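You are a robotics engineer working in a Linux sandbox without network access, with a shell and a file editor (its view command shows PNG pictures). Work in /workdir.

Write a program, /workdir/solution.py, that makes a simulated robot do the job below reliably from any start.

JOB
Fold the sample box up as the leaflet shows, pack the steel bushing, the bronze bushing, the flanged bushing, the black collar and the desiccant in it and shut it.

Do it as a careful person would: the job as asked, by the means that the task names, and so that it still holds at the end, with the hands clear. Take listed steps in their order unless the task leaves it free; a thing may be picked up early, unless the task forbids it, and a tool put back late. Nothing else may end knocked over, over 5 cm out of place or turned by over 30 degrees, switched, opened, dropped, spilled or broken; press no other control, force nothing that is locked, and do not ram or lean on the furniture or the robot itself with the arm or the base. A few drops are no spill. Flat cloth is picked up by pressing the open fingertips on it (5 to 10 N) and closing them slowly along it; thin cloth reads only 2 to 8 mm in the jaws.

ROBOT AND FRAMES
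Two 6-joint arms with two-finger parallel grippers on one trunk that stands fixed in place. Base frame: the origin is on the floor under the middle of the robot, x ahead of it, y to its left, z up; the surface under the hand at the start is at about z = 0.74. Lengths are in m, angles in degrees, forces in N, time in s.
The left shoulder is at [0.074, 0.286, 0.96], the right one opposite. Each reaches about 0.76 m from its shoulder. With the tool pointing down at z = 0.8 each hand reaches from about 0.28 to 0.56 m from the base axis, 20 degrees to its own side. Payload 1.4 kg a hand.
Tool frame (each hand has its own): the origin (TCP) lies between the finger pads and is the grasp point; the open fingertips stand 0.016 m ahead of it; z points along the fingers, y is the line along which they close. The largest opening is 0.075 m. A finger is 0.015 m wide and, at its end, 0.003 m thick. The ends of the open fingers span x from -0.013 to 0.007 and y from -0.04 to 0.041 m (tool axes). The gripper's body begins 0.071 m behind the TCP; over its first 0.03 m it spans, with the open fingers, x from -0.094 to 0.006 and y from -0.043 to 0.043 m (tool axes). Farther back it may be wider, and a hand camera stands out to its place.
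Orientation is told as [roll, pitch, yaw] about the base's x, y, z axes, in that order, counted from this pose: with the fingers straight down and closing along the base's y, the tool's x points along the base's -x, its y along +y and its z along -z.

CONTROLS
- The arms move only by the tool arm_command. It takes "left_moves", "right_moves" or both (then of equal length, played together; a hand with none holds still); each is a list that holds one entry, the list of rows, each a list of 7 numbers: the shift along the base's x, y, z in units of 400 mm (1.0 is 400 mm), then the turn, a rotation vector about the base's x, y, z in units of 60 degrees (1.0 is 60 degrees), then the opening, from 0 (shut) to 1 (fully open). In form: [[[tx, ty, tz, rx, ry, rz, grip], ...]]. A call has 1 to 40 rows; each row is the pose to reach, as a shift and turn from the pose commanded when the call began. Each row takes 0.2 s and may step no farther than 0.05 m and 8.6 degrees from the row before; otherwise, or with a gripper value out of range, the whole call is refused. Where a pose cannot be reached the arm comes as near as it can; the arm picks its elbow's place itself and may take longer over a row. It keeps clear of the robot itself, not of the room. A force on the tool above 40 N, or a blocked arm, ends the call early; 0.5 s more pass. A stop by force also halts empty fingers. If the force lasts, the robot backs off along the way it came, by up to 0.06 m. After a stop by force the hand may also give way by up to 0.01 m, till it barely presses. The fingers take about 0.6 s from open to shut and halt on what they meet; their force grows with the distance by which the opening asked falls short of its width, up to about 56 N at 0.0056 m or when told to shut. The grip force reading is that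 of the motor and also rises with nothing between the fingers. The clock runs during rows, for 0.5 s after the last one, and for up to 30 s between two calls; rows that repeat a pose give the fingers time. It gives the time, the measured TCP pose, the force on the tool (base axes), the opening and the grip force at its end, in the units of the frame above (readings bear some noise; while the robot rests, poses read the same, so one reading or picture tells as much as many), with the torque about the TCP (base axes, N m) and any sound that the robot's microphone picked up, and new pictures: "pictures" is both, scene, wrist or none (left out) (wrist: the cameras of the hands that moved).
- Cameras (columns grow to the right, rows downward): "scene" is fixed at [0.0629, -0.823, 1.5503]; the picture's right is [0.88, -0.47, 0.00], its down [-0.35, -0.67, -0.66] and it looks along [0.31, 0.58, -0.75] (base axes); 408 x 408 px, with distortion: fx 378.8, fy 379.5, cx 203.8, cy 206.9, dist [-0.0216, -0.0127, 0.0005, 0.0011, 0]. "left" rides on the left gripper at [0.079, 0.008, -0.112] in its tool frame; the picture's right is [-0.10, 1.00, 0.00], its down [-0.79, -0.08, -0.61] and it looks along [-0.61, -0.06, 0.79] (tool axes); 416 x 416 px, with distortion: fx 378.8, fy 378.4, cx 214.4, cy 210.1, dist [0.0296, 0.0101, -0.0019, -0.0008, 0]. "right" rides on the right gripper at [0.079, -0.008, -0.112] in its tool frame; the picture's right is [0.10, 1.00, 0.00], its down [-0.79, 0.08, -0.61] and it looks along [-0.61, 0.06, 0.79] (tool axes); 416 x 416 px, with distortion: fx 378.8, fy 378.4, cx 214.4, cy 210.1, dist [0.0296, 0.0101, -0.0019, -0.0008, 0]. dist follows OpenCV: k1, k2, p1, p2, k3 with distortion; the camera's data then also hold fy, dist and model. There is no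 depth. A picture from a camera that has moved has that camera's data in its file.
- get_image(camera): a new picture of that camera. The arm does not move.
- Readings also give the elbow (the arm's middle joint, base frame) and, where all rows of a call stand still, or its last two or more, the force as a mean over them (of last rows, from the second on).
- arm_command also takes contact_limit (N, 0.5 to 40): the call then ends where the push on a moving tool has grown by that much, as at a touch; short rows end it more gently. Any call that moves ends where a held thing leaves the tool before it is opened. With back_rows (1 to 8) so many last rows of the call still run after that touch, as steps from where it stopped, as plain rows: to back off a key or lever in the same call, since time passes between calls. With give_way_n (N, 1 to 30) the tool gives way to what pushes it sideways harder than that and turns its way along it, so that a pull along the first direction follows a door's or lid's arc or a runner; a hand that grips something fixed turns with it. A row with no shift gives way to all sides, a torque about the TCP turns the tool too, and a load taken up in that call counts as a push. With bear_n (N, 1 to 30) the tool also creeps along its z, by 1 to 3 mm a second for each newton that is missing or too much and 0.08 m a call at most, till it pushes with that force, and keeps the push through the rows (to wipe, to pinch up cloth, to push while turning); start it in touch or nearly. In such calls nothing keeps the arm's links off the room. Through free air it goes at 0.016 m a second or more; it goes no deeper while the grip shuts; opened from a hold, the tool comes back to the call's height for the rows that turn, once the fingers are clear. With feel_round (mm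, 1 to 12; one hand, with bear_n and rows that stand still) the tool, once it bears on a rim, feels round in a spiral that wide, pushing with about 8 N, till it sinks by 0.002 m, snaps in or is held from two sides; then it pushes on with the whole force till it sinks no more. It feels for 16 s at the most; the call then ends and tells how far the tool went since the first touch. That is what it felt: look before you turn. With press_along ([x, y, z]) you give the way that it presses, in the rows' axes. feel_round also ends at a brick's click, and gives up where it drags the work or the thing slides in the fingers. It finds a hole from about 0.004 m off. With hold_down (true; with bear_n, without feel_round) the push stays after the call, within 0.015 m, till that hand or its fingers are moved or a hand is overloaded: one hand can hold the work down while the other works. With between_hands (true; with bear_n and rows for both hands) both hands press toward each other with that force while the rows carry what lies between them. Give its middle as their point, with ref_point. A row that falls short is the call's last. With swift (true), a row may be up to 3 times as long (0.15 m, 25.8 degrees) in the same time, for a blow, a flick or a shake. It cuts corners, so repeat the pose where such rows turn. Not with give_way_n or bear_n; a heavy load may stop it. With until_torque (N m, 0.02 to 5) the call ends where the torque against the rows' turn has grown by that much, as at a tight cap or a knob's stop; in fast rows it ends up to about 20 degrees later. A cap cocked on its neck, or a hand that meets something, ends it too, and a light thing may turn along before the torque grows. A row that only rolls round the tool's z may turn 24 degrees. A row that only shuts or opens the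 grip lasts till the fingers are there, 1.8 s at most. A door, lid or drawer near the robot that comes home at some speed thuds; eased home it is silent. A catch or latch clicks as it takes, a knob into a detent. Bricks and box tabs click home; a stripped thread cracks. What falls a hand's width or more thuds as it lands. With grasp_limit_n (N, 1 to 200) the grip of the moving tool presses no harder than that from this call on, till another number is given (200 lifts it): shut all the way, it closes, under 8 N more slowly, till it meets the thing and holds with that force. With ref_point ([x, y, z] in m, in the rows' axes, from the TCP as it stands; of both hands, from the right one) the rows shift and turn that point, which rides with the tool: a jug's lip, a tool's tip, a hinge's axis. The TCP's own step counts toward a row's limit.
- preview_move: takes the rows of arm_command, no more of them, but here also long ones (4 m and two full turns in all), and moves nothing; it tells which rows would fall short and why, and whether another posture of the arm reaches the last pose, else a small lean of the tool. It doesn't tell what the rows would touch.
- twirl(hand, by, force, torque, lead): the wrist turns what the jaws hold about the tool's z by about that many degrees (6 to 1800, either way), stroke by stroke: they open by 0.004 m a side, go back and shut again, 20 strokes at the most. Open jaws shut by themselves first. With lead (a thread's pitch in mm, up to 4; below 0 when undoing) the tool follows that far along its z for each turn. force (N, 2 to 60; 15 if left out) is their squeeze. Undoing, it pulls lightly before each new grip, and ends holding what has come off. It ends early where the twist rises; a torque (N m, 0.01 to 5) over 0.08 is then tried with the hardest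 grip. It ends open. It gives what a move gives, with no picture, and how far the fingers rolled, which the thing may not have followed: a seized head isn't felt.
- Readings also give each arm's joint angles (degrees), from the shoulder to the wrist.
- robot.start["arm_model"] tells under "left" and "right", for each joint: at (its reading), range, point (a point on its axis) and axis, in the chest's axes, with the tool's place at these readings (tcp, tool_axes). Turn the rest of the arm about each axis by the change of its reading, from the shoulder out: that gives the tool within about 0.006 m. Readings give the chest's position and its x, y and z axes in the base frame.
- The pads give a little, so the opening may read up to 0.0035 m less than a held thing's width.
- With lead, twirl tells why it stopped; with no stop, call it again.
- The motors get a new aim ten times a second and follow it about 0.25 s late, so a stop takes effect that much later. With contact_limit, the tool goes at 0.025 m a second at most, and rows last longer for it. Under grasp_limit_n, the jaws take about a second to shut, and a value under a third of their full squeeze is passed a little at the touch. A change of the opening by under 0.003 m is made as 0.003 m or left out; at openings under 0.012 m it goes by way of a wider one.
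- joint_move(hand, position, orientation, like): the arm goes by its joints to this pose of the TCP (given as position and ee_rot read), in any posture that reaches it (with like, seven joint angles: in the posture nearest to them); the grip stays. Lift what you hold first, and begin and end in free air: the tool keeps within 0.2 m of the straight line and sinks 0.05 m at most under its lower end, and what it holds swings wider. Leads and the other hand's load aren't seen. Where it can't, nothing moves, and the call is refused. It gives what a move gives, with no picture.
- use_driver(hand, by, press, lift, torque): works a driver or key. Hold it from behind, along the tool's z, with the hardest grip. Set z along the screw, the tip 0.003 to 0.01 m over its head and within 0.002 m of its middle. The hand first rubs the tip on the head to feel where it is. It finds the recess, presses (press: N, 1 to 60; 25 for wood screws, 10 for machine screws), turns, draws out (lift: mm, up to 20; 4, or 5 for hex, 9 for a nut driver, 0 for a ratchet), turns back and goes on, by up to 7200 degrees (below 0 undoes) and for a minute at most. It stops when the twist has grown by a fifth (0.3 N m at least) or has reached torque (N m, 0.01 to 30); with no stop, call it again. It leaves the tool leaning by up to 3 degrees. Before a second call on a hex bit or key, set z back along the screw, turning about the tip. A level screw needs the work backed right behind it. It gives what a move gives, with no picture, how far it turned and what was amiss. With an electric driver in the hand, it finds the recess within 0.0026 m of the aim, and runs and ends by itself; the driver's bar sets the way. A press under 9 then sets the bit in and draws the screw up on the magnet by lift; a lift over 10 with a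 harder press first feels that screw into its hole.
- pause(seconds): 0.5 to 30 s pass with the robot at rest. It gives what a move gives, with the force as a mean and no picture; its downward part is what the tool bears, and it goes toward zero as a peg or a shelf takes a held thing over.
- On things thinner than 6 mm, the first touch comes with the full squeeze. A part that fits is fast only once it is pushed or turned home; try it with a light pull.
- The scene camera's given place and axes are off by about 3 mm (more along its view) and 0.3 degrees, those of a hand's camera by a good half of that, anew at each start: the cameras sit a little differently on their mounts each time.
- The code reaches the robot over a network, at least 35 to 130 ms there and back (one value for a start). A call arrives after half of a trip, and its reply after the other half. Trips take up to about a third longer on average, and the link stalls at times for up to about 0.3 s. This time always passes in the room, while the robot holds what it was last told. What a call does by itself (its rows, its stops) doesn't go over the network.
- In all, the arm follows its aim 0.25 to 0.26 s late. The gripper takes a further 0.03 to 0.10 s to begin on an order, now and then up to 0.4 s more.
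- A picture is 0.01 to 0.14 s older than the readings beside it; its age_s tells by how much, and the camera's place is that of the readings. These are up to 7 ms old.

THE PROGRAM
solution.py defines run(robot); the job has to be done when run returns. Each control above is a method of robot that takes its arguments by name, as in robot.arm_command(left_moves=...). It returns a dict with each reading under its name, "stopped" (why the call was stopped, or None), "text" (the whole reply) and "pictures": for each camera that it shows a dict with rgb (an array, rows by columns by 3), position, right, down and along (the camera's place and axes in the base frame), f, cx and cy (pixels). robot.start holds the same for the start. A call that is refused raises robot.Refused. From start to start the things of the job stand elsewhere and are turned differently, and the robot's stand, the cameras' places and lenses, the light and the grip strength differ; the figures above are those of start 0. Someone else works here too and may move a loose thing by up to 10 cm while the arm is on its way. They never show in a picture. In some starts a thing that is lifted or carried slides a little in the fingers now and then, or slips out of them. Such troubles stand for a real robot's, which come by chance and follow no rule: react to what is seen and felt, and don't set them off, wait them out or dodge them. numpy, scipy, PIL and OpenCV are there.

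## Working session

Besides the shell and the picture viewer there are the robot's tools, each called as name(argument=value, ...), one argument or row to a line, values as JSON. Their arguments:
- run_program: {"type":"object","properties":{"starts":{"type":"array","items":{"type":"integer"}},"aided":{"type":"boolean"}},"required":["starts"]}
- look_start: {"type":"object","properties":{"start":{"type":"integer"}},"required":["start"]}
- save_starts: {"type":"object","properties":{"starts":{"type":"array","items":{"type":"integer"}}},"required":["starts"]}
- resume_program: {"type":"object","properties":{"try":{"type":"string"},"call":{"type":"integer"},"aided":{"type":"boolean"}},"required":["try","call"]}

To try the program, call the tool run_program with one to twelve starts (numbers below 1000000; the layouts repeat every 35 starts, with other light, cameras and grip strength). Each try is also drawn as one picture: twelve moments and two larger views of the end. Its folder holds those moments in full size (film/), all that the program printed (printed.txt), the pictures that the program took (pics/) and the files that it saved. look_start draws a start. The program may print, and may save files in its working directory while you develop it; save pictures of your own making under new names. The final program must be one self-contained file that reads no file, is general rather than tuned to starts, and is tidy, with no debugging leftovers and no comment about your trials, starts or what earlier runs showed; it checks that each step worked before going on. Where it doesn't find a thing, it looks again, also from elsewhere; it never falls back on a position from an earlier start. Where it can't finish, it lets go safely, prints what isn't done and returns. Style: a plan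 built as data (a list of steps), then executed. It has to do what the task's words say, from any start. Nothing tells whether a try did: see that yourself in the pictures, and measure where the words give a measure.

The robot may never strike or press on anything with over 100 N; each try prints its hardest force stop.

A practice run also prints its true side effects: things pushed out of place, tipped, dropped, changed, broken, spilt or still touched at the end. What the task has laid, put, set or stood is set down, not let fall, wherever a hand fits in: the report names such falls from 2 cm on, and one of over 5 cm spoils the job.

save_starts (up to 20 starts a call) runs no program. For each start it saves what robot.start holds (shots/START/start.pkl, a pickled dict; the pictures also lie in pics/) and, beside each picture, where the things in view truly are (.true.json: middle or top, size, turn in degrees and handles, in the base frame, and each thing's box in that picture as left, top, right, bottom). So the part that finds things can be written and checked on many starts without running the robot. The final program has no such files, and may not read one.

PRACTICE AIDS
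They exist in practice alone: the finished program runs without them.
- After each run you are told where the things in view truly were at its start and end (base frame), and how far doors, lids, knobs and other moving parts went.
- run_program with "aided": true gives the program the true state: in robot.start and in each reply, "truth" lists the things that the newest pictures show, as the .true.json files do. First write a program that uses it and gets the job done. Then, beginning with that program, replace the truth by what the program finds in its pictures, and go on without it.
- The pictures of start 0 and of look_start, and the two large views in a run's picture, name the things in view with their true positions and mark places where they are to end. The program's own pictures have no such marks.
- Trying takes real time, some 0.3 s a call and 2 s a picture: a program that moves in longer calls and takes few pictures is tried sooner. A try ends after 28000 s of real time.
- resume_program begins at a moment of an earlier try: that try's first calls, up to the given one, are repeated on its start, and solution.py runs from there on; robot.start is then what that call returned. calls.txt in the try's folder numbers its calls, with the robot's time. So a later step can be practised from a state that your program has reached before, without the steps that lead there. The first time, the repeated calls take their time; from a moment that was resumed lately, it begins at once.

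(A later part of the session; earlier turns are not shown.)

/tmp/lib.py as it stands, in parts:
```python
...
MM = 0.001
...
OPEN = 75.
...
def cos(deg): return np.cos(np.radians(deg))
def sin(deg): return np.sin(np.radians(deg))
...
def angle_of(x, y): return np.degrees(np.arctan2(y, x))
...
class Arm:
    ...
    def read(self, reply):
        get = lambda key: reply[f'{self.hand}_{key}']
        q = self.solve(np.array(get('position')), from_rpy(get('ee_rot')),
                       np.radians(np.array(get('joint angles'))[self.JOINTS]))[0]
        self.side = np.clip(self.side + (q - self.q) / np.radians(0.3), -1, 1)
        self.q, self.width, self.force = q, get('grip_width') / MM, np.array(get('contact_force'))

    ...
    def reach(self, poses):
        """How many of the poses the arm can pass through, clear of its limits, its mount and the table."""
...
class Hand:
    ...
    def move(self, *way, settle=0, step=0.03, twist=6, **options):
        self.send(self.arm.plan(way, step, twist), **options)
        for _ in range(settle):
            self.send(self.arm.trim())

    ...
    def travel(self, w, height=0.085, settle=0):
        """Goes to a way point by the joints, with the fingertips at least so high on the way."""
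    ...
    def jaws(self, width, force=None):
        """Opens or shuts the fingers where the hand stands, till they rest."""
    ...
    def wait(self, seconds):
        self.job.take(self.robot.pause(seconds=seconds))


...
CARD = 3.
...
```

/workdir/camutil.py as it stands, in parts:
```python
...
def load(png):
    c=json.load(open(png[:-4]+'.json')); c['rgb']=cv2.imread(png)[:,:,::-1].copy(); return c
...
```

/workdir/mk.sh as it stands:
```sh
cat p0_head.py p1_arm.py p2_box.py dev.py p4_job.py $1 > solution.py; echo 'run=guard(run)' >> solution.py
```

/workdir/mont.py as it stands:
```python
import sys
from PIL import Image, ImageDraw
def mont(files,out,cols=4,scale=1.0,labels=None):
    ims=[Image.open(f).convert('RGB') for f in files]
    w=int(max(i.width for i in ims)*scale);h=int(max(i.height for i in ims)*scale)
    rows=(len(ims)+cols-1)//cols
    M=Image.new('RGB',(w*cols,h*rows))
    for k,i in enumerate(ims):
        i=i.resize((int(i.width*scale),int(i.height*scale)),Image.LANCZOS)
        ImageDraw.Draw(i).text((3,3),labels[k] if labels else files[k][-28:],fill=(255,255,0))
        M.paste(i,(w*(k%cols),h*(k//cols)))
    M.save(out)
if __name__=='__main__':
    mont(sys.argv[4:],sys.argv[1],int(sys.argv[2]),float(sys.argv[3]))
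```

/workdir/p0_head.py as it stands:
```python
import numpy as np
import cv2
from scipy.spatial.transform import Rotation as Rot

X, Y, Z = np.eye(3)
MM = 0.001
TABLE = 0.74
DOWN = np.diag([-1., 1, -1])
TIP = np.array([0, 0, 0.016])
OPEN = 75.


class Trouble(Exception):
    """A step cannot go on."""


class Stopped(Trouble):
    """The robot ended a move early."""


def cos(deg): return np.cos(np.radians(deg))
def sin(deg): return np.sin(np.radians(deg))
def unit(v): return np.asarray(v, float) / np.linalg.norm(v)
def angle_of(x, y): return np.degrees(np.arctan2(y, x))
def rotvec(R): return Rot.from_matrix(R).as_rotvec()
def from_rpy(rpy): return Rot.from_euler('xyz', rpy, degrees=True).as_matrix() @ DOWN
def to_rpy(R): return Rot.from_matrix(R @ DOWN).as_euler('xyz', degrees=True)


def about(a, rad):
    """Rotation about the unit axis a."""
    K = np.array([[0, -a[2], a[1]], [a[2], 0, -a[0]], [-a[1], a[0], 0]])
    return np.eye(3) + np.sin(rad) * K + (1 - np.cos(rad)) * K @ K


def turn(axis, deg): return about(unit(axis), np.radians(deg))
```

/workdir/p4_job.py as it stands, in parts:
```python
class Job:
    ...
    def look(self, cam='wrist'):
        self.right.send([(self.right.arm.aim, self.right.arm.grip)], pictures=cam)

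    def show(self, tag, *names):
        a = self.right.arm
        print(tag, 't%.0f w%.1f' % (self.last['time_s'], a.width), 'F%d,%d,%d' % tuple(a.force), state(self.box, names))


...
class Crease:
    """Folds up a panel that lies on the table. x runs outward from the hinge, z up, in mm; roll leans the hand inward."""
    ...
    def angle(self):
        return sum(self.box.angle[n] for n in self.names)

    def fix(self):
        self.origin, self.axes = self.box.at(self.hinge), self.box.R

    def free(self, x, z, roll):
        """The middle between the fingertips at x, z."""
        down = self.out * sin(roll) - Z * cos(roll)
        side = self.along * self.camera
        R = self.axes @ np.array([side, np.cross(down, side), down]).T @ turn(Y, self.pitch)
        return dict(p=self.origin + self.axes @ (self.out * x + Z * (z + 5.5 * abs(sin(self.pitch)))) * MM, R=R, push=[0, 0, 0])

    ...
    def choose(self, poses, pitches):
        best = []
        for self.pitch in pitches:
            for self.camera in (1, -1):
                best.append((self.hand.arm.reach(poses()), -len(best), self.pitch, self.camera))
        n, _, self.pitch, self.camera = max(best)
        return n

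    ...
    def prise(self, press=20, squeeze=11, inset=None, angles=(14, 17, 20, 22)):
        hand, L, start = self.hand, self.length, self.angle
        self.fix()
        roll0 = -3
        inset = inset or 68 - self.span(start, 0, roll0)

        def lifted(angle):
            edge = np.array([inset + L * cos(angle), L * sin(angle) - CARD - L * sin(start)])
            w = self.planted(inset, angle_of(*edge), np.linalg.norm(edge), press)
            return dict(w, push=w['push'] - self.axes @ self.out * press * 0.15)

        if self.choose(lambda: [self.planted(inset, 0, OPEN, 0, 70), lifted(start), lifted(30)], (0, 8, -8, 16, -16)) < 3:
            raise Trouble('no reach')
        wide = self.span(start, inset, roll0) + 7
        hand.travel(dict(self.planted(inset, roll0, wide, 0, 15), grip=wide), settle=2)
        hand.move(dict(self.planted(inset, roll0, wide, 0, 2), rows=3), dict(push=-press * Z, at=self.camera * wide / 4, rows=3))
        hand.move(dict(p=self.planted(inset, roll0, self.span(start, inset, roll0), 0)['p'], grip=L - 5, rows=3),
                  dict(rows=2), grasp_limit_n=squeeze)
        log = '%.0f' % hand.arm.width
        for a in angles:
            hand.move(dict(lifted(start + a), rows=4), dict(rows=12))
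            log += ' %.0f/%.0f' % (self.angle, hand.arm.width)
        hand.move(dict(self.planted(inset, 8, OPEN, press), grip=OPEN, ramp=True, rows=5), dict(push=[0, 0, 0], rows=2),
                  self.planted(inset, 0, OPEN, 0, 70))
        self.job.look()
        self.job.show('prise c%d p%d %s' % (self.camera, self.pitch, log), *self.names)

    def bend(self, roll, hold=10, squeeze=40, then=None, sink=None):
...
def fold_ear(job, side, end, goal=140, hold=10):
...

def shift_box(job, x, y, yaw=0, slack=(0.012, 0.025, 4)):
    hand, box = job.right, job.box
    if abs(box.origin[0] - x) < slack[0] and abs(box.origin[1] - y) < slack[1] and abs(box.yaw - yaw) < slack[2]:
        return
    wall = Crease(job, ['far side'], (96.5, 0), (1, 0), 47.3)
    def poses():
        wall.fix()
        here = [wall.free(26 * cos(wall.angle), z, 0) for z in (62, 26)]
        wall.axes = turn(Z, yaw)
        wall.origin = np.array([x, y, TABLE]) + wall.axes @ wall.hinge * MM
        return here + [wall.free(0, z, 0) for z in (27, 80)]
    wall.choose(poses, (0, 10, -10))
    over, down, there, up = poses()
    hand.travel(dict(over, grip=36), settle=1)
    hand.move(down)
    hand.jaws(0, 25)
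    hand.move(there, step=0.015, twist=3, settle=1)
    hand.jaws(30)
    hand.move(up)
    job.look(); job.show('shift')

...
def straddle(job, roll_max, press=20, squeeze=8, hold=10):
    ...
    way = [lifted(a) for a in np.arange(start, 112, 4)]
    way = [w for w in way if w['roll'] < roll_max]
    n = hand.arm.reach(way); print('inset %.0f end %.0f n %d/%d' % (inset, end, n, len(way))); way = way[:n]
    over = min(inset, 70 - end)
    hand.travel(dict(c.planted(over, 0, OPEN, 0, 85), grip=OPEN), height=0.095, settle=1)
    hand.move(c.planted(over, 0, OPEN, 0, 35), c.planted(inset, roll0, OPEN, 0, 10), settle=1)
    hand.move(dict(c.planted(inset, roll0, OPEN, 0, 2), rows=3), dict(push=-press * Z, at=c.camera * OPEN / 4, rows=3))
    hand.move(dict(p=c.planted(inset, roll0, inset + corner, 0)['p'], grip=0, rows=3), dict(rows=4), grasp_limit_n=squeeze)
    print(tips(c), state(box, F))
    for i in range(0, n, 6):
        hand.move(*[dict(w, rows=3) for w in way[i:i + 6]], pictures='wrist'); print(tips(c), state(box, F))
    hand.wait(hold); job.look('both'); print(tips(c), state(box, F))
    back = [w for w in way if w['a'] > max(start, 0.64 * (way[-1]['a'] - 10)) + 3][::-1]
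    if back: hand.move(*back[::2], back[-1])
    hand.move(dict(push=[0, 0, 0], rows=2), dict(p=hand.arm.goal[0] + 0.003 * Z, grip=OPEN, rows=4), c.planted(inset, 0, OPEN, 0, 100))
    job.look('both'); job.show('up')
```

```bash
cd /workdir; for t in 033 036 037 038 039; do echo "== $t"; awk '/^def run\(/{f=1} f' runs/${t}_start18/solution.py | head -30; cat runs/${t}_start18/printed.txt | cut -c1-200 | head -24; done
```

```text
== 033
def run(robot):
    job=Job(robot); job.look('both'); hand=job.right
    Crease(job,['far side'],(96.5,0),(1,0),47.3).fold()
    for names,H,out,L in ((['top','inner'],(0,132),(0,1),49.5),(['near wing'],(-91.9,-219),(-1,0),38.1),(['far wing'],(91.9,-219),(1,0),38.1),(['flap'],(0,-281.5),(0,-1),38.5)):
        Crease(job,names,H,out,L).fold()
run=guard(run)
prise c1 p0 64 16/63 19/62 22/62 7/43 t150 w74.9 F-7,-1,0 |407 -199 -2.9 0| fs=7
bend 0 c1 p0 20/22 23/18 28/15 31/14 39/10 top 42 t181 w49.5 F1,-1,0 |397 -198 -2.9 0| fs=20
bend 54 c1 p0 40/21 60/11 85/3 87/2 90/2 top 143 t217 w50.3 F3,1,0 |401 -198 -2.1 0| fs=85
prise c-1 p0 69 15/66 18/66 20/63 23/63 t245 w74.9 F0,0,-2 |401 -198 -2.4 0| top=1 in=-0
prise c-1 p0 68 15/68 19/68 22/67 0/44 t270 w74.5 F-1,-1,-2 |401 -198 -2.4 0| top=1 in=-0
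prise c-1 p0 70 16/69 19/69 21/66 0/43 t296 w74.9 F0,0,-1 |401 -199 -2.7 0| top=1 in=-0
prise c-1 p0 68 16/68 19/67 22/67 25/64 t321 w74.9 F0,-1,-1 |401 -197 -2.7 0| top=1 in=-0
prise c-1 p0 69 16/67 19/66 21/66 0/43 t346 w74.9 F-1,0,-2 |401 -197 -2.7 0| top=1 in=-0
prise c1 p0 65 15/64 18/64 21/62 24/61 t375 w74.9 F3,-1,-1 |401 -197 -2.7 0| nw=9
bend 0 c1 p0 18/24 25/16 31/12 36/11 54/7 top 58 t405 w50.3 F0,-1,-1 |409 -201 -1.8 0| nw=31
bend 48 c-1 p8 86/2 86/2 86/2 87/2 88/2 top 134 t446 w49.9 F0,-1,-2 |404 -200 -0.9 0| nw=80
prise c1 p0 61 15/59 18/58 20/58 7/33 t472 w74.9 F-4,1,0 |402 -199 -1.1 0| fw=7
bend 0 c1 p0 21/19 25/15 30/12 33/12 41/10 top 43 t503 w50.3 F-1,1,-3 |394 -201 -0.8 0| fw=21
bend 54 c-1 p0 48/14 73/6 85/2 87/2 89/2 top 144 t545 w49.9 F4,0,0 |408 -200 -1.8 0| fw=85
prise c1 p0 73 15/71 18/70 20/70 23/66 t573 w74.9 F0,0,-1 |407 -199 -1.8 0| fl=8
bend 0 c1 p0 22/20 28/14 32/13 36/12 53/7 top 57 t604 w49.9 F0,0,-1 |410 -190 -1.8 0| fl=31
bend 54 c1 p0 87/2 87/2 87/2 86/2 86/2 top 136 t640 w49.9 F0,0,-2 |411 -186 -1.5 0| fl=81
== 036
def run(robot):
    job=Job(robot); job.look('both'); hand=job.right
    shift_box(job,0.395,-0.25,2)
    fold_ear(job,'far','front')
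    c=Crease(job,['top','inner'],(0,135.4),(0,1),46.1)
    for k in range(3):
        c.prise(22,14,6,(14,18,22,26,30))
        if c.angle>5: break
    c.bend(54)
    job.look('both')
run=guard(run)
shift t330 w30.4 F-2,0,-2 |399 -251 3.0 0| ns=79 nfe=78 nbe=82 fs=85 fbe=80
ear 29 135 t365 w24.6 F0,0,-2 |404 -256 7.3 0| ffe=80 fs=85
prise c-1 p0 51 14/50 18/49 22/49 25/49 29/47 t394 w74.5 F1,0,-2 |404 -257 7.4 0| top=1 in=2
prise c-1 p0 54 16/53 20/53 24/53 28/52 30/49 t423 w74.9 F0,0,-1 |404 -256 7.1 0| top=1 in=4
prise c-1 p0 55 19/54 19/54 23/53 27/52 30/50 t452 w74.5 F-1,-1,-1 |404 -255 7.1 0| top=1 in=4
bend 0 c-1 p0 17/23 26/14 28/12 31/12 37/9 top 40 t483 w49.9 F0,0,-2 |406 -270 7.9 0| top=-0 in=11
== 037
def run(robot):
    job=Job(robot); job.look('both'); hand=job.right; box=job.box
    c=Crease(job,['top','inner'],(-18,132),(0,1),49.5)
    def then(bite):
        b0=Box(); b0.origin,b0.yaw=box.origin.copy(),box.yaw; F=('front','top','inner')
        def go(a,b,hold):
            hand.move(*[on_inner(b0,*(np.array(a)+(np.array(b)-a)*f),bite=bite) for f in np.linspace(0,1,12)[1:]],pictures='both'); job.show('at %s'%(b,),*F)
            if hold: hand.wait(hold); job.show('held',*F)
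        go((0,45,45),(10,67,67),0); go((10,67,67),(40,52,52),10); go((40,52,52),(8,68,68),10); go((8,68,68),(16,37,37),0)
        hand.move(dict(grip=40,rows=3),dict(p=hand.arm.goal[0]+0.05*Z)); job.look('both'); job.show('up',*F)
    for k in range(3):
        if c.angle>60: break
        c.bend(54,then=then)
run=guard(run)
bend 0 c-1 p0 25/23 33/17 38/14 43/12 58/8 top 64 t516 w49.9 F0,0,0 |410 -283 8.0 0| top=0 in=28
84/2 86/2 85/2 83/2 83/2
at (10, 67, 67) t533 w2.3 F-4,1,2 |420 -307 10.2 3| fr=8 top=7 in=121
at (40, 52, 52) t536 w2.3 F0,0,-2 |422 -314 10.4 8| fr=8 top=9 in=118
held t546 w2.3 F0,0,-2 |423 -315 10.3 9| fr=8 top=8 in=118
at (8, 68, 68) t549 w2.3 F0,0,1 |419 -307 9.5 3| fr=8 top=8 in=124
held t559 w2.3 F0,-1,1 |418 -306 9.6 3| fr=8 top=8 in=124
at (16, 37, 37) t562 w2.3 F-3,-1,1 |414 -292 8.9 6| fr=3 top=2 in=79
up t564 w40.2 F0,0,-2 |412 -295 8.3 0| fr=1 top=1 in=74
== 038
def run(robot):
    job=Job(robot); job.look('both'); job.show('start')
    straddle(job, 48); straddle(job, 55)
run=guard(run)
start t567 w40.2 F-1,0,-1 |412 -295 8.3 0| in=74 ns=79 nfe=77 nbe=81 fs=85 ffe=79 fbe=78
inset 14 end 67 n 15/15
th0.0 w64.4 g14 f1(-6.9 -0.0) f2(57.5 -0.8) roll-0.7 box-5 |413 -300 8.4 0| fr=-0 top=4 in=87
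th11.5 w63.6 g11 f1(-10.0 0.9) f2(53.0 9.9) roll8.2 box-5 |413 -300 8.4 0| fr=12 top=4 in=88
th21.2 w57.7 g9 f1(-6.5 0.5) f2(47.6 20.7) roll20.5 box-8 |414 -303 8.3 0| fr=21 top=5 in=90
th9.5 w34.3 g0 f1(-0.4 -0.5) f2(28.4 18.1) roll32.8 box-11 |414 -306 8.3 0| fr=10 top=10 in=136
th4.2 w0.0 g43 f1(-1.3 -1.4) f2(-1.3 -1.4) roll39.8 box-9 |414 -304 8.4 0| fr=4 top=5 in=83
th4.3 w0.0 g43 f1(-1.2 -1.4) f2(-1.2 -1.4) roll40.1 box-10 |414 -304 8.4 0| fr=4 top=5 in=82
up t603 w74.9 F0,0,-2 |414 -306 9.0 0| fr=6 in=38 ns=77 nfe=78 nbe=80 fs=81 ffe=80 fbe=78
inset 14 end 88 n 17/17
th0.8 w49.5 g5 f1(12.2 0.1) f2(61.6 -2.1) roll-2.6 box-25 |421 -330 8.5 1| fr=1 top=7 in=73
th9.7 w45.6 g8 f1(9.0 1.8) f2(54.3 6.9) roll6.3 box-24 |421 -330 8.6 0| fr=10 top=8 in=81
th21.4 w45.6 g8 f1(6.3 2.7) f2(49.6 17.0) roll18.3 box-25 |421 -330 8.5 0| fr=21 top=9 in=81
th34.2 w45.2 g8 f1(3.4 3.2) f2(42.1 26.6) roll31.2 box-24 |421 -330 8.6 0| fr=34 top=10 in=81
th47.9 w45.2 g7 f1(0.7 2.6) f2(32.7 34.4) roll44.8 box-24 |421 -330 8.6 0| fr=48 top=10 in=81
th51.4 w45.2 g8 f1(0.2 2.5) f2(30.2 36.2) roll48.3 box-25 |421 -330 8.4 0| fr=51 top=10 in=81
th51.7 w45.2 g7 f1(0.3 2.4) f2(30.2 36.4) roll48.6 box-25 |421 -330 8.4 0| fr=52 top=10 in=81
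up t642 w74.9 F0,-2,-1 |421 -330 8.4 0| fr=12 top=4 in=56 ns=77 nfe=78 nbe=80 fs=81 ffe=80 fbe=78
== 039
def run(robot):
    job=Job(robot); job.look('both'); job.show('start')
    straddle(job, 19); straddle(job, 55); straddle(job, 55)
run=guard(run)
start t567 w40.2 F0,0,-1 |412 -295 8.3 0| in=74 ns=79 nfe=77 nbe=81 fs=85 ffe=79 fbe=78
inset 14 end 67 n 7/7
th0.6 w69.4 g7 f1(-7.4 0.1) f2(61.9 -2.4) roll-2.1 box-5 |414 -300 7.8 0| fr=1 top=2 in=78
th17.2 w59.7 g7 f1(-6.7 0.9) f2(51.8 13.1) roll11.8 box-6 |415 -301 7.9 0| fr=17 top=4 in=84
th20.6 w59.7 g6 f1(-7.1 0.4) f2(50.6 15.8) roll14.9 box-6 |415 -301 7.9 0| fr=21 top=4 in=84
th20.9 w59.3 g6 f1(-7.0 0.4) f2(50.2 16.0) roll15.2 box-6 |415 -301 8.1 0| fr=21 top=4 in=84
up t596 w74.9 F0,-1,-2 |415 -303 7.9 0| fr=9 in=74 ns=79 nfe=77 nbe=81 fs=85 ffe=79 fbe=78
inset 14 end 60 n 18/18
th8.6 w71.0 g7 f1(-15.0 0.1) f2(55.9 -2.3) roll-1.9 box1 |415 -302 8.1 0| fr=9 top=2 in=81
th29.3 w68.6 g4 f1(-18.4 0.4) f2(48.5 15.6) roll12.8 box1 |415 -302 8.1 0| fr=29 top=2 in=80
th54.6 w63.6 g5 f1(-20.7 -0.7) f2(33.5 32.6) roll31.5 box1 |415 -302 8.0 0| fr=55 top=2 in=80
th80.5 w56.2 g3 f1(-22.6 -2.4) f2(12.4 41.6) roll51.5 box1 |415 -302 8.0 0| fr=80 top=2 in=80
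th81.2 w55.8 g4 f1(-22.5 -2.4) f2(11.8 41.6) roll52.0 box1 |415 -302 8.1 0| fr=81 top=2 in=80
up t634 w74.9 F1,0,-2 |414 -308 8.2 0| fr=46 in=74 ns=76 nfe=78 nbe=81 fs=81 ffe=80 fbe=78
inset 30 end 15 n 17/17
th46.1 w65.1 g8 f1(-28.2 -0.2) f2(36.9 -2.3) roll-1.9 box1 |414 -306 8.2 0| fr=46 top=1 in=76
th91.5 w33.1 g8 f1(-30.1 0.7) f2(2.8 4.1) roll6.0 box2 |414 -306 8.4 0| fr=92 top=-0 in=57
th104.0 w31.6 g4 f1(-33.2 -0.1) f2(-3.1 9.6) roll17.9 box2 |414 -306 8.4 0| fr=104 top=0 in=51
th110.3 w30.8 g3 f1(-34.1 -0.5) f2(-6.2 12.6) roll25.2 box1 |414 -306 8.2 0| fr=110 top=1 in=50
th114.3 w28.5 g4 f1(-34.0 -0.5) f2(-8.5 12.1) roll26.3 box1 |414 -307 8.2 0| fr=114 top=-2 in=46
up t671 w74.9 F0,0,-1 |415 -315 8.4 0| fr=67 in=69 ns=64 nfe=91 nbe=80 fs=69 ffe=91 fbe=78
```

```bash
cd /workdir && diff <(sed -n '/^class Job/,$p' runs/037_start18/solution.py) <(sed -n '/^class Job/,$p' solution.py) | grep '^<' | head -60; tail -3 runs/048_start18/calls.txt; tail -3 runs/046_start18/calls.txt
```

```text
<     def bend(self, roll, hold=10, squeeze=40, then=None):
<     job=Job(robot); job.look('both'); hand=job.right; box=job.box
<     c=Crease(job,['top','inner'],(-18,132),(0,1),49.5)
<     def then(bite):
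<         b0=Box(); b0.origin,b0.yaw=box.origin.copy(),box.yaw; F=('front','top','inner')
<         def go(a,b,hold):
<             hand.move(*[on_inner(b0,*(np.array(a)+(np.array(b)-a)*f),bite=bite) for f in np.linspace(0,1,12)[1:]],pictures='both'); job.show('at %s'%(b,),*F)
<             if hold: hand.wait(hold); job.show('held',*F)
<         go((0,45,45),(10,67,67),0); go((10,67,67),(40,52,52),10); go((40,52,52),(8,68,68),10); go((8,68,68),(16,37,37),0)
<         hand.move(dict(grip=40,rows=3),dict(p=hand.arm.goal[0]+0.05*Z)); job.look('both'); job.show('up',*F)
<     for k in range(3):
<         if c.angle>60: break
<         c.bend(54,then=then)
151 301.6 s arm_command
152 332.1 s pause
153 332.9 s arm_command
322 680.9 s arm_command
323 682.1 s arm_command
324 683.3 s arm_command
```

```bash
cd /workdir && cat > e1.py <<'E'
def run(robot):
    job=Job(robot); job.look('both')
    A=(14,20,26,32,38,44,50)
    c=Crease(job,['top','inner'],(0,132),(0,1),49.5); c.prise(24,15,9,A)
    c=Crease(job,['near wing'],(-91.9,-219),(-1,0),38.1); c.prise(24,15,7,A)
    c=Crease(job,['far wing'],(91.9,-219),(1,0),38.1); c.prise(24,15,12,A)
    c=Crease(job,['flap'],(0,-281.5),(0,-1),38.5); c.prise(24,12,7,A)
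E
sed -i 's/hand.move(dict(lifted(start + a), rows=4), dict(rows=12))/hand.move(dict(lifted(start + a), rows=4), dict(rows=12), pictures="wrist")/' p4_job.py
sh mk.sh e1.py
```

```text
(no output)
```

resume_program(
  try="048_start18",
  call=153,
  aided=true,
)

```text
start 18: the program ran to its end; ended at 500 s after 62 calls; force stops 0; side effects: none; picture: runs/049_start18/film.png
truly, at the start (base frame, m): sample box middle [0.44, -0.05, 0.741], turned 172.0 degrees; steel bushing middle [0.452, 0.182, 0.75], turned -140.0 degrees; sample box inside top [0.439, -0.052, 0.743], turned 172.0 degrees; bronze bushing middle [0.378, 0.263, 0.75], turned -98.0 degrees; flanged bushing middle [0.555, 0.176, 0.75], turned 108.0 degrees; black collar middle [0.534, 0.37, 0.748], turned 83.0 degrees; desiccant middle [0.618, 0.286, 0.75], turned -32.0 degrees; sample box right side middle [0.321, -0.034, 0.741], turned to 0.0 degrees (shut 90.0, open 0.0); sample box right front ear middle [0.336, 0.073, 0.741], turned to -0.0 degrees (shut 90.0, open 0.0); sample box right back ear middle [0.306, -0.137, 0.741], turned to 0.0 degrees (shut 90.0, open 0.0); sample box inner wall middle [0.461, 0.107, 0.741], turned to 0.0 degrees (shut 90.0, open 0.0); sample box front wall middle [0.454, 0.054, 0.741], turned to -0.0 degrees (shut 90.0, open 0.0); sample box wall top middle [0.458, 0.081, 0.741], turned to -0.0 degrees (shut 90.0, open 0.0); sample box back wall middle [0.425, -0.154, 0.741], turned to -0.0 degrees (shut 90.0, open 0.0); sample box right lid wing middle [0.302, -0.241, 0.741], turned to 0.0 degrees (shut 90.0, open 0.0); sample box lid middle [0.411, -0.253, 0.741], turned to 0.0 degrees (shut 90.0, open 0.0)
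truly, at the end (base frame, m): sample box middle [0.391, -0.202, 0.742], turned 179.0 degrees; steel bushing middle [0.452, 0.182, 0.75], turned -140.0 degrees; bronze bushing middle [0.378, 0.263, 0.75], turned -98.0 degrees; flanged bushing middle [0.555, 0.176, 0.75], turned 108.0 degrees; black collar middle [0.534, 0.37, 0.748], turned 83.0 degrees; desiccant middle [0.618, 0.286, 0.75], turned -32.0 degrees; sample box lid flap middle [0.383, -0.501, 0.75], turned to 25.4 degrees (shut 90.0, open 0.0); sample box lid middle [0.385, -0.407, 0.741], turned to -0.0 degrees (shut 90.0, open 0.0); sample box left lid wing middle [0.495, -0.413, 0.743], turned to 3.8 degrees (shut 90.0, open 0.0); sample box right lid wing middle [0.276, -0.408, 0.748], turned to 20.6 degrees (shut 90.0, open 0.0); sample box back wall middle [0.388, -0.307, 0.741], turned to 0.0 degrees (shut 90.0, open 0.0); sample box left back ear middle [0.487, -0.309, 0.765], turned to -1.0 degrees (shut 90.0, open 0.0); sample box right back ear middle [0.288, -0.304, 0.765], turned to -1.0 degrees (shut 90.0, open 0.0); sample box right side middle [0.291, -0.2, 0.765], turned to 83.2 degrees (shut 90.0, open 0.0); sample box front wall middle [0.393, -0.097, 0.742], turned to -0.2 degrees (shut 90.0, open 0.0); sample box right front ear middle [0.293, -0.092, 0.765], turned to -1.0 degrees (shut 90.0, open 0.0)
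truly, parts that move: sample box right side turns from 90 (shut) to 0 (open) degrees: 0 at the start, 0 to 140.5 on the way, 83.2 at the end; sample box right front ear turns from 90 (shut) to 0 (open) degrees: -0 at the start, -1.1 to -0 on the way, -1 at the end; sample box right back ear turns from 90 (shut) to 0 (open) degrees: 0 at the start, -9.4 to 0 on the way, -1 at the end; sample box inner wall turns from 90 (shut) to 0 (open) degrees: 0 at the start, 0 to 32.5 on the way, 12.2 at the end; sample box front wall turns from 90 (shut) to 0 (open) degrees: -0 at the start, -0.3 to 0.4 on the way, -0.2 at the end; sample box wall top turns from 90 (shut) to 0 (open) degrees: -0 at the start, -0 to 15.5 on the way, 3.2 at the end; sample box back wall turns from 90 (shut) to 0 (open) degrees: -0 at the start, -0.1 to 0.3 on the way, 0 at the end; sample box right lid wing turns from 90 (shut) to 0 (open) degrees: 0 at the start, 0 to 46.2 on the way, 20.6 at the end
prise c-1 p0 60 15/60 22/59 28/58 29/47 34/46 40/46 47/46 t375 w74.9 F0,0,-1 |392 -204 -1.3 0| top=3 in=12
prise c1 p0 43 15/42 21/42 27/42 32/41 36/35 41/35 46/35 t415 w74.9 F3,0,0 |392 -204 -1.1 0| nw=21
prise c1 p0 50 15/49 4/34 4/33 4/33 4/33 4/33 4/33 t459 w74.9 F-5,0,1 |390 -203 -1.3 0| fw=4
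prise c1 p0 50 15/49 21/48 28/48 34/47 41/46 48/44 50/39 t500 w74.9 F1,1,-1 |391 -202 -1.6 0| fl=25
```

```bash
cd /workdir; cat >> p4_job.py <<'E'

def erect(job, side):
    hand, box = job.right, job.box
    s = -1 if side == 'near' else 1
    wall = Crease(job, [side + ' side'], (96.5 * s, 0), (s, 0), 47.3); wall.fix()
    poses = lambda: [wall.free(30 * cos(wall.angle), z, 0) for z in (62, 30)] + [wall.free(-2, 30, 3)]
    wall.choose(poses, (0, 10, -10))
    over, down, lean = poses()
    hand.travel(dict(over, grip=36), settle=1)
    hand.move(down); hand.jaws(0, 20); hand.move(lean); hand.move(down); hand.jaws(30); hand.move(over)
    job.look(); job.show('erect', side + ' side')
E
cat > e1.py <<'E'
def run(robot):
    job=Job(robot); job.look('both'); box=job.box
    for s,e in (('near','front'),('near','back'),('far','back')): fold_ear(job,s,e)
    shift_box(job,0.395,-0.25,2)
    fold_ear(job,'far','front')
    c=Crease(job,['top','inner'],(-18,132),(0,1),49.5)
    for k in range(3):
        if c.angle>60: break
        c.bend(54)
    shift_box(job,0.40,-0.22,0)
    straddle(job,19); straddle(job,55)
    shift_box(job,0.40,-0.19,0,(0.01,0.012,3))
    erect(job,'near'); erect(job,'far'); job.look('both'); job.show('ready')
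E
sed -i 's/; print(tips(c), state(box, F))//; s/^    print(tips(c), state(box, F))//' p4_job.py; sh mk.sh e1.py; tail -1 runs/049_start18/calls.txt
```

```text
215 499.6 s arm_command
```

resume_program(
  try="049_start18",
  call=215,
  aided=true,
)

```text
start 18: the program ran to its end; ended at 538 s after 15 calls; force stops 0; side effects: ship box on the floor; picture: runs/050_start18/film.png
truly, at the start (base frame, m): sample box middle [0.44, -0.05, 0.741], turned 172.0 degrees; steel bushing middle [0.452, 0.182, 0.75], turned -140.0 degrees; sample box inside top [0.439, -0.052, 0.743], turned 172.0 degrees; bronze bushing middle [0.378, 0.263, 0.75], turned -98.0 degrees; flanged bushing middle [0.555, 0.176, 0.75], turned 108.0 degrees; black collar middle [0.534, 0.37, 0.748], turned 83.0 degrees; desiccant middle [0.618, 0.286, 0.75], turned -32.0 degrees; sample box right side middle [0.321, -0.034, 0.741], turned to 0.0 degrees (shut 90.0, open 0.0); sample box right front ear middle [0.336, 0.073, 0.741], turned to -0.0 degrees (shut 90.0, open 0.0); sample box right back ear middle [0.306, -0.137, 0.741], turned to 0.0 degrees (shut 90.0, open 0.0); sample box inner wall middle [0.461, 0.107, 0.741], turned to 0.0 degrees (shut 90.0, open 0.0); sample box front wall middle [0.454, 0.054, 0.741], turned to -0.0 degrees (shut 90.0, open 0.0); sample box wall top middle [0.458, 0.081, 0.741], turned to -0.0 degrees (shut 90.0, open 0.0); sample box back wall middle [0.425, -0.154, 0.741], turned to -0.0 degrees (shut 90.0, open 0.0); sample box right lid wing middle [0.302, -0.241, 0.741], turned to 0.0 degrees (shut 90.0, open 0.0); sample box lid middle [0.411, -0.253, 0.741], turned to 0.0 degrees (shut 90.0, open 0.0)
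truly, at the end (base frame, m): sample box middle [0.515, -0.214, 0.005], turned 81.0 degrees; steel bushing middle [0.452, 0.182, 0.75], turned -140.0 degrees; bronze bushing middle [0.378, 0.263, 0.75], turned -98.0 degrees; flanged bushing middle [0.555, 0.176, 0.75], turned 108.0 degrees; black collar middle [0.534, 0.37, 0.748], turned 83.0 degrees; desiccant middle [0.618, 0.286, 0.75], turned -32.0 degrees
truly, parts that move: sample box right side turns from 90 (shut) to 0 (open) degrees: 0 at the start, 0 to 90.1 on the way, 83.5 at the end; sample box right front ear turns from 90 (shut) to 0 (open) degrees: -0 at the start, -1.5 to 49.7 on the way, 11.4 at the end; sample box right back ear turns from 90 (shut) to 0 (open) degrees: 0 at the start, -1.2 to 0 on the way, -1 at the end; sample box inner wall turns from 90 (shut) to 0 (open) degrees: 0 at the start, 0 to 32.5 on the way, 9.5 at the end; sample box front wall turns from 90 (shut) to 0 (open) degrees: -0 at the start, -3.7 to 0.7 on the way, -3.2 at the end; sample box wall top turns from 90 (shut) to 0 (open) degrees: -0 at the start, -0 to 15.5 on the way, 2 at the end; sample box back wall turns from 90 (shut) to 0 (open) degrees: -0 at the start, -2.1 to 0.1 on the way, -2 at the end; sample box right lid wing turns from 90 (shut) to 0 (open) degrees: 0 at the start, 0 to 46.2 on the way, 20.7 at the end
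ear 29 50 t534 w24.6 F1,0,-1 |220 -217 -96.9 49| nfe=11 ns=84
!! heard thud, thud
ERR stopped in row 17 (right hand): the arm was blocked (arm near the robot's body); the commanded pose is now the measured one
```

```bash
cd /workdir && for t in 034 035; do echo "== $t"; awk '/^def run\(/{f=1} f' runs/${t}_start18/solution.py | head -12; cut -c1-160 runs/${t}_start18/printed.txt | head -12; done; sed -n '/^def fold_ear/,/^$/p' runs/034_start18/solution.py; tail -18 runs/050_start18/calls.txt
```

```text
== 034
def run(robot):
    job=Job(robot); job.look('both'); hand=job.right
    ear_pinch(job,'near','front')
run=guard(run)
reach 28 28
shut t225 w16.4 F0,1,-1 |403 -199 -2.6 0| nfe=0 ns=78
turn 30 t227 w2.3 F-3,-1,1 |400 -201 -2.4 0| nfe=0 ns=90
turn 65 t229 w2.3 F3,2,0 |395 -204 -4.0 0| nfe=0 ns=91
turn 100 t231 w2.3 F3,2,0 |393 -204 -4.8 0| nfe=96 ns=91
turn 135 t233 w2.3 F3,1,0 |393 -206 -5.1 0| nfe=131 ns=91
held t242 w2.3 F3,2,0 |393 -206 -5.3 0| nfe=132 ns=91
up t248 w30.4 F0,0,-1 |395 -209 -6.0 0| nfe=78 ns=80
== 035
def run(robot):
    job=Job(robot); job.look('both'); hand=job.right
    for side,end in (('near','back'),('far','back'),('far','front')): fold_ear(job,side,end)
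    c=Crease(job,['top','inner'],(0,135.4),(0,1),46.1)
    for k in range(3):
        c.prise(22,14,6,(14,18,22,26,30)); print(tips(c))
        if c.angle>5: break
    c.bend(54)
    job.look('both')
run=guard(run)
ear 29 138 t282 w24.6 F-1,0,-2 |390 -206 -4.2 0| nbe=82 ns=80
ear 29 134 t314 w24.6 F1,0,-1 |397 -197 -10.2 0| fbe=80 fs=85
ERR the right arm does not reach [ 0.5 -0.1  0.8]
213 495.9 s arm_command
214 498.8 s arm_command
215 499.6 s arm_command
216 500.4 s joint_move
217 501.1 s joint_move
218 501.9 s arm_command
219 502.7 s arm_command
220 506.3 s arm_command
221 507.0 s arm_command
222 508.0 s arm_command
223 508.8 s arm_command
224 511.8 s arm_command
225 518.2 s arm_command
226 528.8 s pause
227 531.8 s arm_command
228 533.5 s arm_command
229 534.3 s arm_command
230 538.2 s arm_command
```

View /workdir/runs/050_start18/film.png

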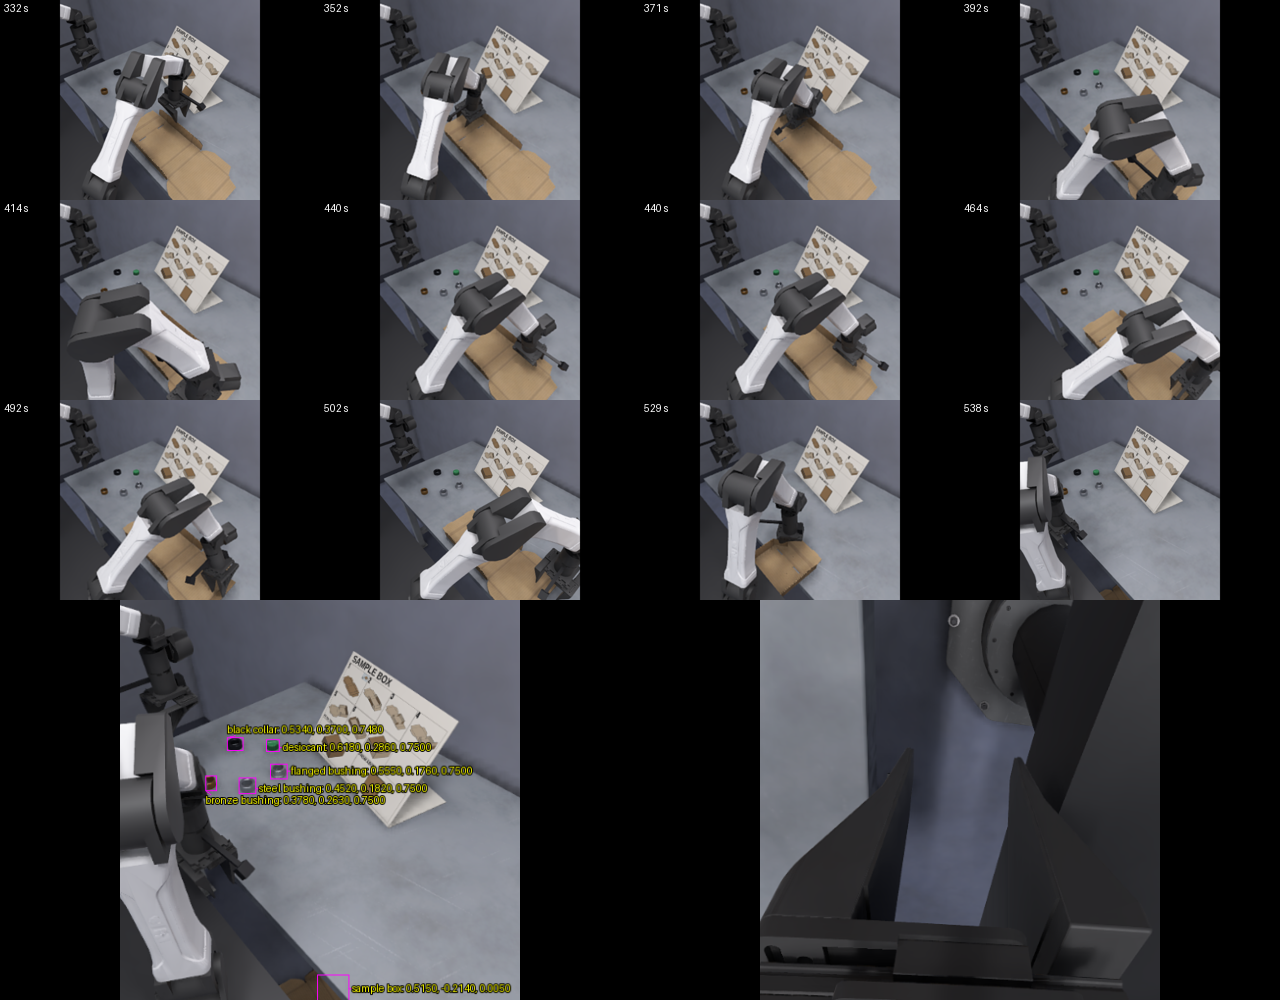

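```bash
cd /workdir
python3 - <<'E'
s=open('p4_job.py').read()
a=s.index('def fold_ear'); b=s.index('def shift_box')
s=s[:a]+'''
def fold_ear(job, side, end, goal=144, hold=10, press=15):
    """One fingertip pins the blank down and the other sweeps the ear round."""
    hand, box, name = job.right, job.box, f'{side} {end} ear'
    mirror = np.array([1 if side == 'near' else -1, 1 if end == 'front' else -1, 1])
    origin, axes = box.origin.copy(), box.R * mirror
    hinge = np.array([-96.5, 78.2, CARD])
    ray = lambda a: np.array([sin(a), cos(a), 0])
    pin = hinge + (65 if end == 'front' else 60) * ray(72)
    def pose(way, span, rise, up=0, press=0):
        width, roll = np.hypot(span, rise), angle_of(span, rise)
        down, camera = axes @ (ray(way) * sin(roll) - Z * cos(roll)), axes @ ray(way - 90)
        R = np.array([camera, np.cross(down, camera), down]).T
        p = origin + axes @ (pin + ray(way) * span / 2 + (rise / 2 + up) * Z) * MM
        return dict(p=p, R=R, grip=width, ramp=True, push=-press * Z, at=-np.sign(R[:, 1] @ axes @ ray(way)) * width / 2)
    def touching(a):
        d = hinge + np.interp(a, [0, 70, 140], [26, 30, 24]) * ray(a) + CARD / 2 * ray(a - 90) - pin
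        span = np.sqrt(d @ d - 36)
        return pose(angle_of(d[1], d[0]) + angle_of(span, 6), span - np.interp(a, [50, 100], [-4, 8]), 7, 0, press)
    way = [touching(a) for a in np.arange(0, goal + 1, 6)]
    n = hand.arm.reach(way); way = way[:n]
    hand.travel(pose(278, OPEN, 0, 55) | dict(p=pose(278, OPEN, 0, 55)['p'] - axes @ X * 0.008), settle=1)
    hand.move(pose(278, OPEN, 0, 12), settle=1)
    hand.move(dict(pose(278, OPEN, 0, 2), rows=3), dict(pose(278, OPEN, 0, 0, press), rows=3))
    log = ''
    for i in range(0, n, 5):
        hand.move(*[dict(w, rows=2) for w in way[i:i + 5]], pictures='both', grasp_limit_n=20); log += ' %.0f/%.0f' % (box.angle[name], box.angle[side + ' side'])
    hand.wait(hold); job.look('both'); top = box.angle[name]
    hand.move(*way[:10:-1])
    hand.move(dict(push=[0, 0, 0], rows=2), dict(p=hand.arm.goal[0] + 0.08 * Z)); job.look('both'); job.show('ear %d%s top %.0f' % (n, log, top), name, side + ' side')

'''+s[b:]
open('p4_job.py','w').write(s)
E
cat > e1.py <<'E'
def run(robot):
    job=Job(robot); job.look('both'); box=job.box
    shift_box(job,0.40,-0.29,2)
    for s,e in (('near','front'),('near','back'),('far','back'),('far','front')): fold_ear(job,s,e)
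E
sh mk.sh e1.py
```

```text
(no output)
```

resume_program(
  try="049_start18",
  call=215,
  aided=true,
)

```text
start 18: the program ran to its end; ended at 677 s after 74 calls; force stops 0; side effects: none; picture: runs/051_start18/film.png
truly, at the start (base frame, m): sample box middle [0.44, -0.05, 0.741], turned 172.0 degrees; steel bushing middle [0.452, 0.182, 0.75], turned -140.0 degrees; sample box inside top [0.439, -0.052, 0.743], turned 172.0 degrees; bronze bushing middle [0.378, 0.263, 0.75], turned -98.0 degrees; flanged bushing middle [0.555, 0.176, 0.75], turned 108.0 degrees; black collar middle [0.534, 0.37, 0.748], turned 83.0 degrees; desiccant middle [0.618, 0.286, 0.75], turned -32.0 degrees; sample box right side middle [0.321, -0.034, 0.741], turned to 0.0 degrees (shut 90.0, open 0.0); sample box right front ear middle [0.336, 0.073, 0.741], turned to -0.0 degrees (shut 90.0, open 0.0); sample box right back ear middle [0.306, -0.137, 0.741], turned to 0.0 degrees (shut 90.0, open 0.0); sample box inner wall middle [0.461, 0.107, 0.741], turned to 0.0 degrees (shut 90.0, open 0.0); sample box front wall middle [0.454, 0.054, 0.741], turned to -0.0 degrees (shut 90.0, open 0.0); sample box wall top middle [0.458, 0.081, 0.741], turned to -0.0 degrees (shut 90.0, open 0.0); sample box back wall middle [0.425, -0.154, 0.741], turned to -0.0 degrees (shut 90.0, open 0.0); sample box right lid wing middle [0.302, -0.241, 0.741], turned to 0.0 degrees (shut 90.0, open 0.0); sample box lid middle [0.411, -0.253, 0.741], turned to 0.0 degrees (shut 90.0, open 0.0)
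truly, at the end (base frame, m): sample box middle [0.376, -0.218, 0.742], turned 180.0 degrees; steel bushing middle [0.452, 0.182, 0.75], turned -140.0 degrees; sample box inside top [0.376, -0.22, 0.743], turned 180.0 degrees; bronze bushing middle [0.378, 0.263, 0.75], turned -98.0 degrees; flanged bushing middle [0.555, 0.176, 0.75], turned 108.0 degrees; black collar middle [0.534, 0.37, 0.748], turned 83.0 degrees; desiccant middle [0.618, 0.286, 0.75], turned -32.0 degrees; sample box left front ear middle [0.467, -0.112, 0.766], turned to 16.2 degrees (shut 90.0, open 0.0); sample box front wall middle [0.376, -0.113, 0.742], turned to -0.0 degrees (shut 90.0, open 0.0); sample box wall top middle [0.376, -0.086, 0.742], turned to 3.3 degrees (shut 90.0, open 0.0); sample box inner wall middle [0.377, -0.06, 0.748], turned to 11.3 degrees (shut 90.0, open 0.0); sample box left side middle [0.475, -0.218, 0.765], turned to 85.0 degrees (shut 90.0, open 0.0); sample box right front ear middle [0.279, -0.111, 0.765], turned to 4.3 degrees (shut 90.0, open 0.0); sample box right side middle [0.277, -0.218, 0.765], turned to 83.3 degrees (shut 90.0, open 0.0); sample box left back ear middle [0.469, -0.323, 0.765], turned to 11.8 degrees (shut 90.0, open 0.0); sample box back wall middle [0.376, -0.323, 0.741], turned to 0.0 degrees (shut 90.0, open 0.0)
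truly, parts that move: sample box right side turns from 90 (shut) to 0 (open) degrees: 0 at the start, 0 to 104.7 on the way, 83.3 at the end; sample box right front ear turns from 90 (shut) to 0 (open) degrees: -0 at the start, -1 to 16.8 on the way, 4.3 at the end; sample box right back ear turns from 90 (shut) to 0 (open) degrees: 0 at the start, -1 to 20.8 on the way, 8.5 at the end; sample box inner wall turns from 90 (shut) to 0 (open) degrees: 0 at the start, 0 to 12.2 on the way, 11.3 at the end; sample box front wall turns from 90 (shut) to 0 (open) degrees: -0 at the start, -3.3 to 0.6 on the way, -0 at the end; sample box wall top turns from 90 (shut) to 0 (open) degrees: -0 at the start, -0 to 4.3 on the way, 3.3 at the end; sample box back wall turns from 90 (shut) to 0 (open) degrees: -0 at the start, -4.4 to 0.7 on the way, 0 at the end; sample box right lid wing turns from 90 (shut) to 0 (open) degrees: 0 at the start, 0 to 20.6 on the way, 20.6 at the end
shift t516 w30.0 F0,0,-1 |370 -207 -1.8 0| top=3 in=12 fl=25 ns=83 nw=21 fs=79 fw=4
ear 25 13/95 17/102 17/105 16/100 4/87 top 4 t556 w35.9 F-1,0,-2 |395 -215 -1.5 0| nfe=6 ns=84
ear 25 14/92 21/101 21/105 20/98 8/88 top 8 t597 w31.6 F0,0,-2 |426 -210 -2.3 0| nbe=9 ns=84
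ear 25 17/95 26/99 27/102 26/98 12/91 top 12 t634 w30.8 F0,0,-3 |401 -203 -1.8 0| fbe=12 fs=85
ear 25 18/94 31/98 33/98 33/96 18/93 top 18 t677 w35.9 F0,0,-3 |376 -218 0.0 0| ffe=16 fs=85
```

```bash
cd /workdir && ls runs/051_start18/pics | grep png | head -24 | tr '\n' ' '; cd runs/051_start18/pics; python3 /workdir/mont.py /workdir/v/m.png 4 0.8 $(ls *right.png | head -8) $(ls *scene.png | head -4)
```

```text
263_right.png 266_right.png 266_scene.png 276_right.png 283_right.png 283_scene.png 284_right.png 284_scene.png 285_right.png 285_scene.png 286_right.png 286_scene.png 287_right.png 287_scene.png 289_right.png 289_scene.png 292_right.png 292_scene.png 298_right.png 298_scene.png 299_right.png 299_scene.png 300_right.png 300_scene.png 
```

View /workdir/v/m.png

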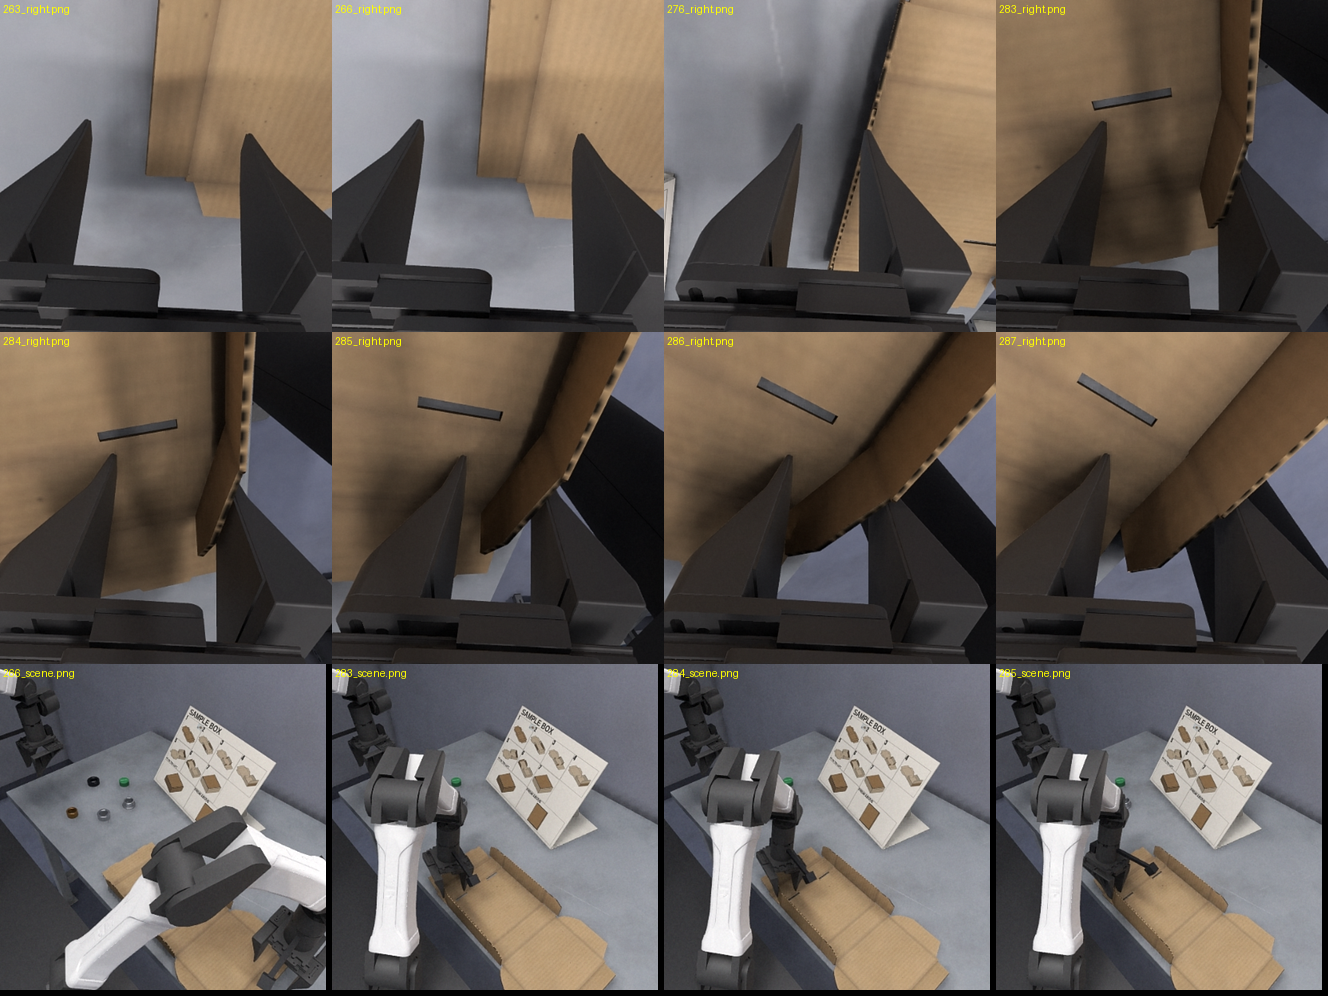

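```bash
cd /workdir && sed -n '215,230p' runs/051_start18/calls.txt; python3 - <<'E'
import json
for n in ('266','276'):
    d=json.load(open(f'runs/051_start18/pics/{n}_right.json')); print({k:d[k] for k in d if k in('position','along','right','down')})
E
ls runs/051_start18/film
```

```text
215 499.6 s arm_command
216 500.3 s joint_move
217 501.1 s joint_move
218 501.9 s arm_command
219 502.7 s arm_command
220 506.2 s arm_command
221 507.0 s arm_command
222 508.2 s arm_command
223 510.3 s arm_command
224 512.2 s arm_command
225 513.0 s arm_command
226 513.9 s arm_command
227 514.9 s arm_command
228 515.6 s arm_command
229 516.4 s arm_command
230 519.0 s arm_command
{'position': [0.3066, -0.525, 0.9417], 'right': [-0.1559, 0.9876, -0.0196], 'down': [0.7753, 0.1346, 0.6171], 'along': [0.6121, 0.081, -0.7866]}
{'position': [0.5154, -0.3597, 0.9553], 'right': [-0.978, -0.2074, -0.0253], 'down': [-0.1823, 0.7885, 0.5874], 'along': [-0.1018, 0.579, -0.8089]}
00_499s.png
01_529s.png
02_535s.png
03_556s.png
04_574s.png
05_591s.png
06_606s.png
07_614s.png
08_634s.png
09_654s.png
10_660s.png
11_677s.png
```

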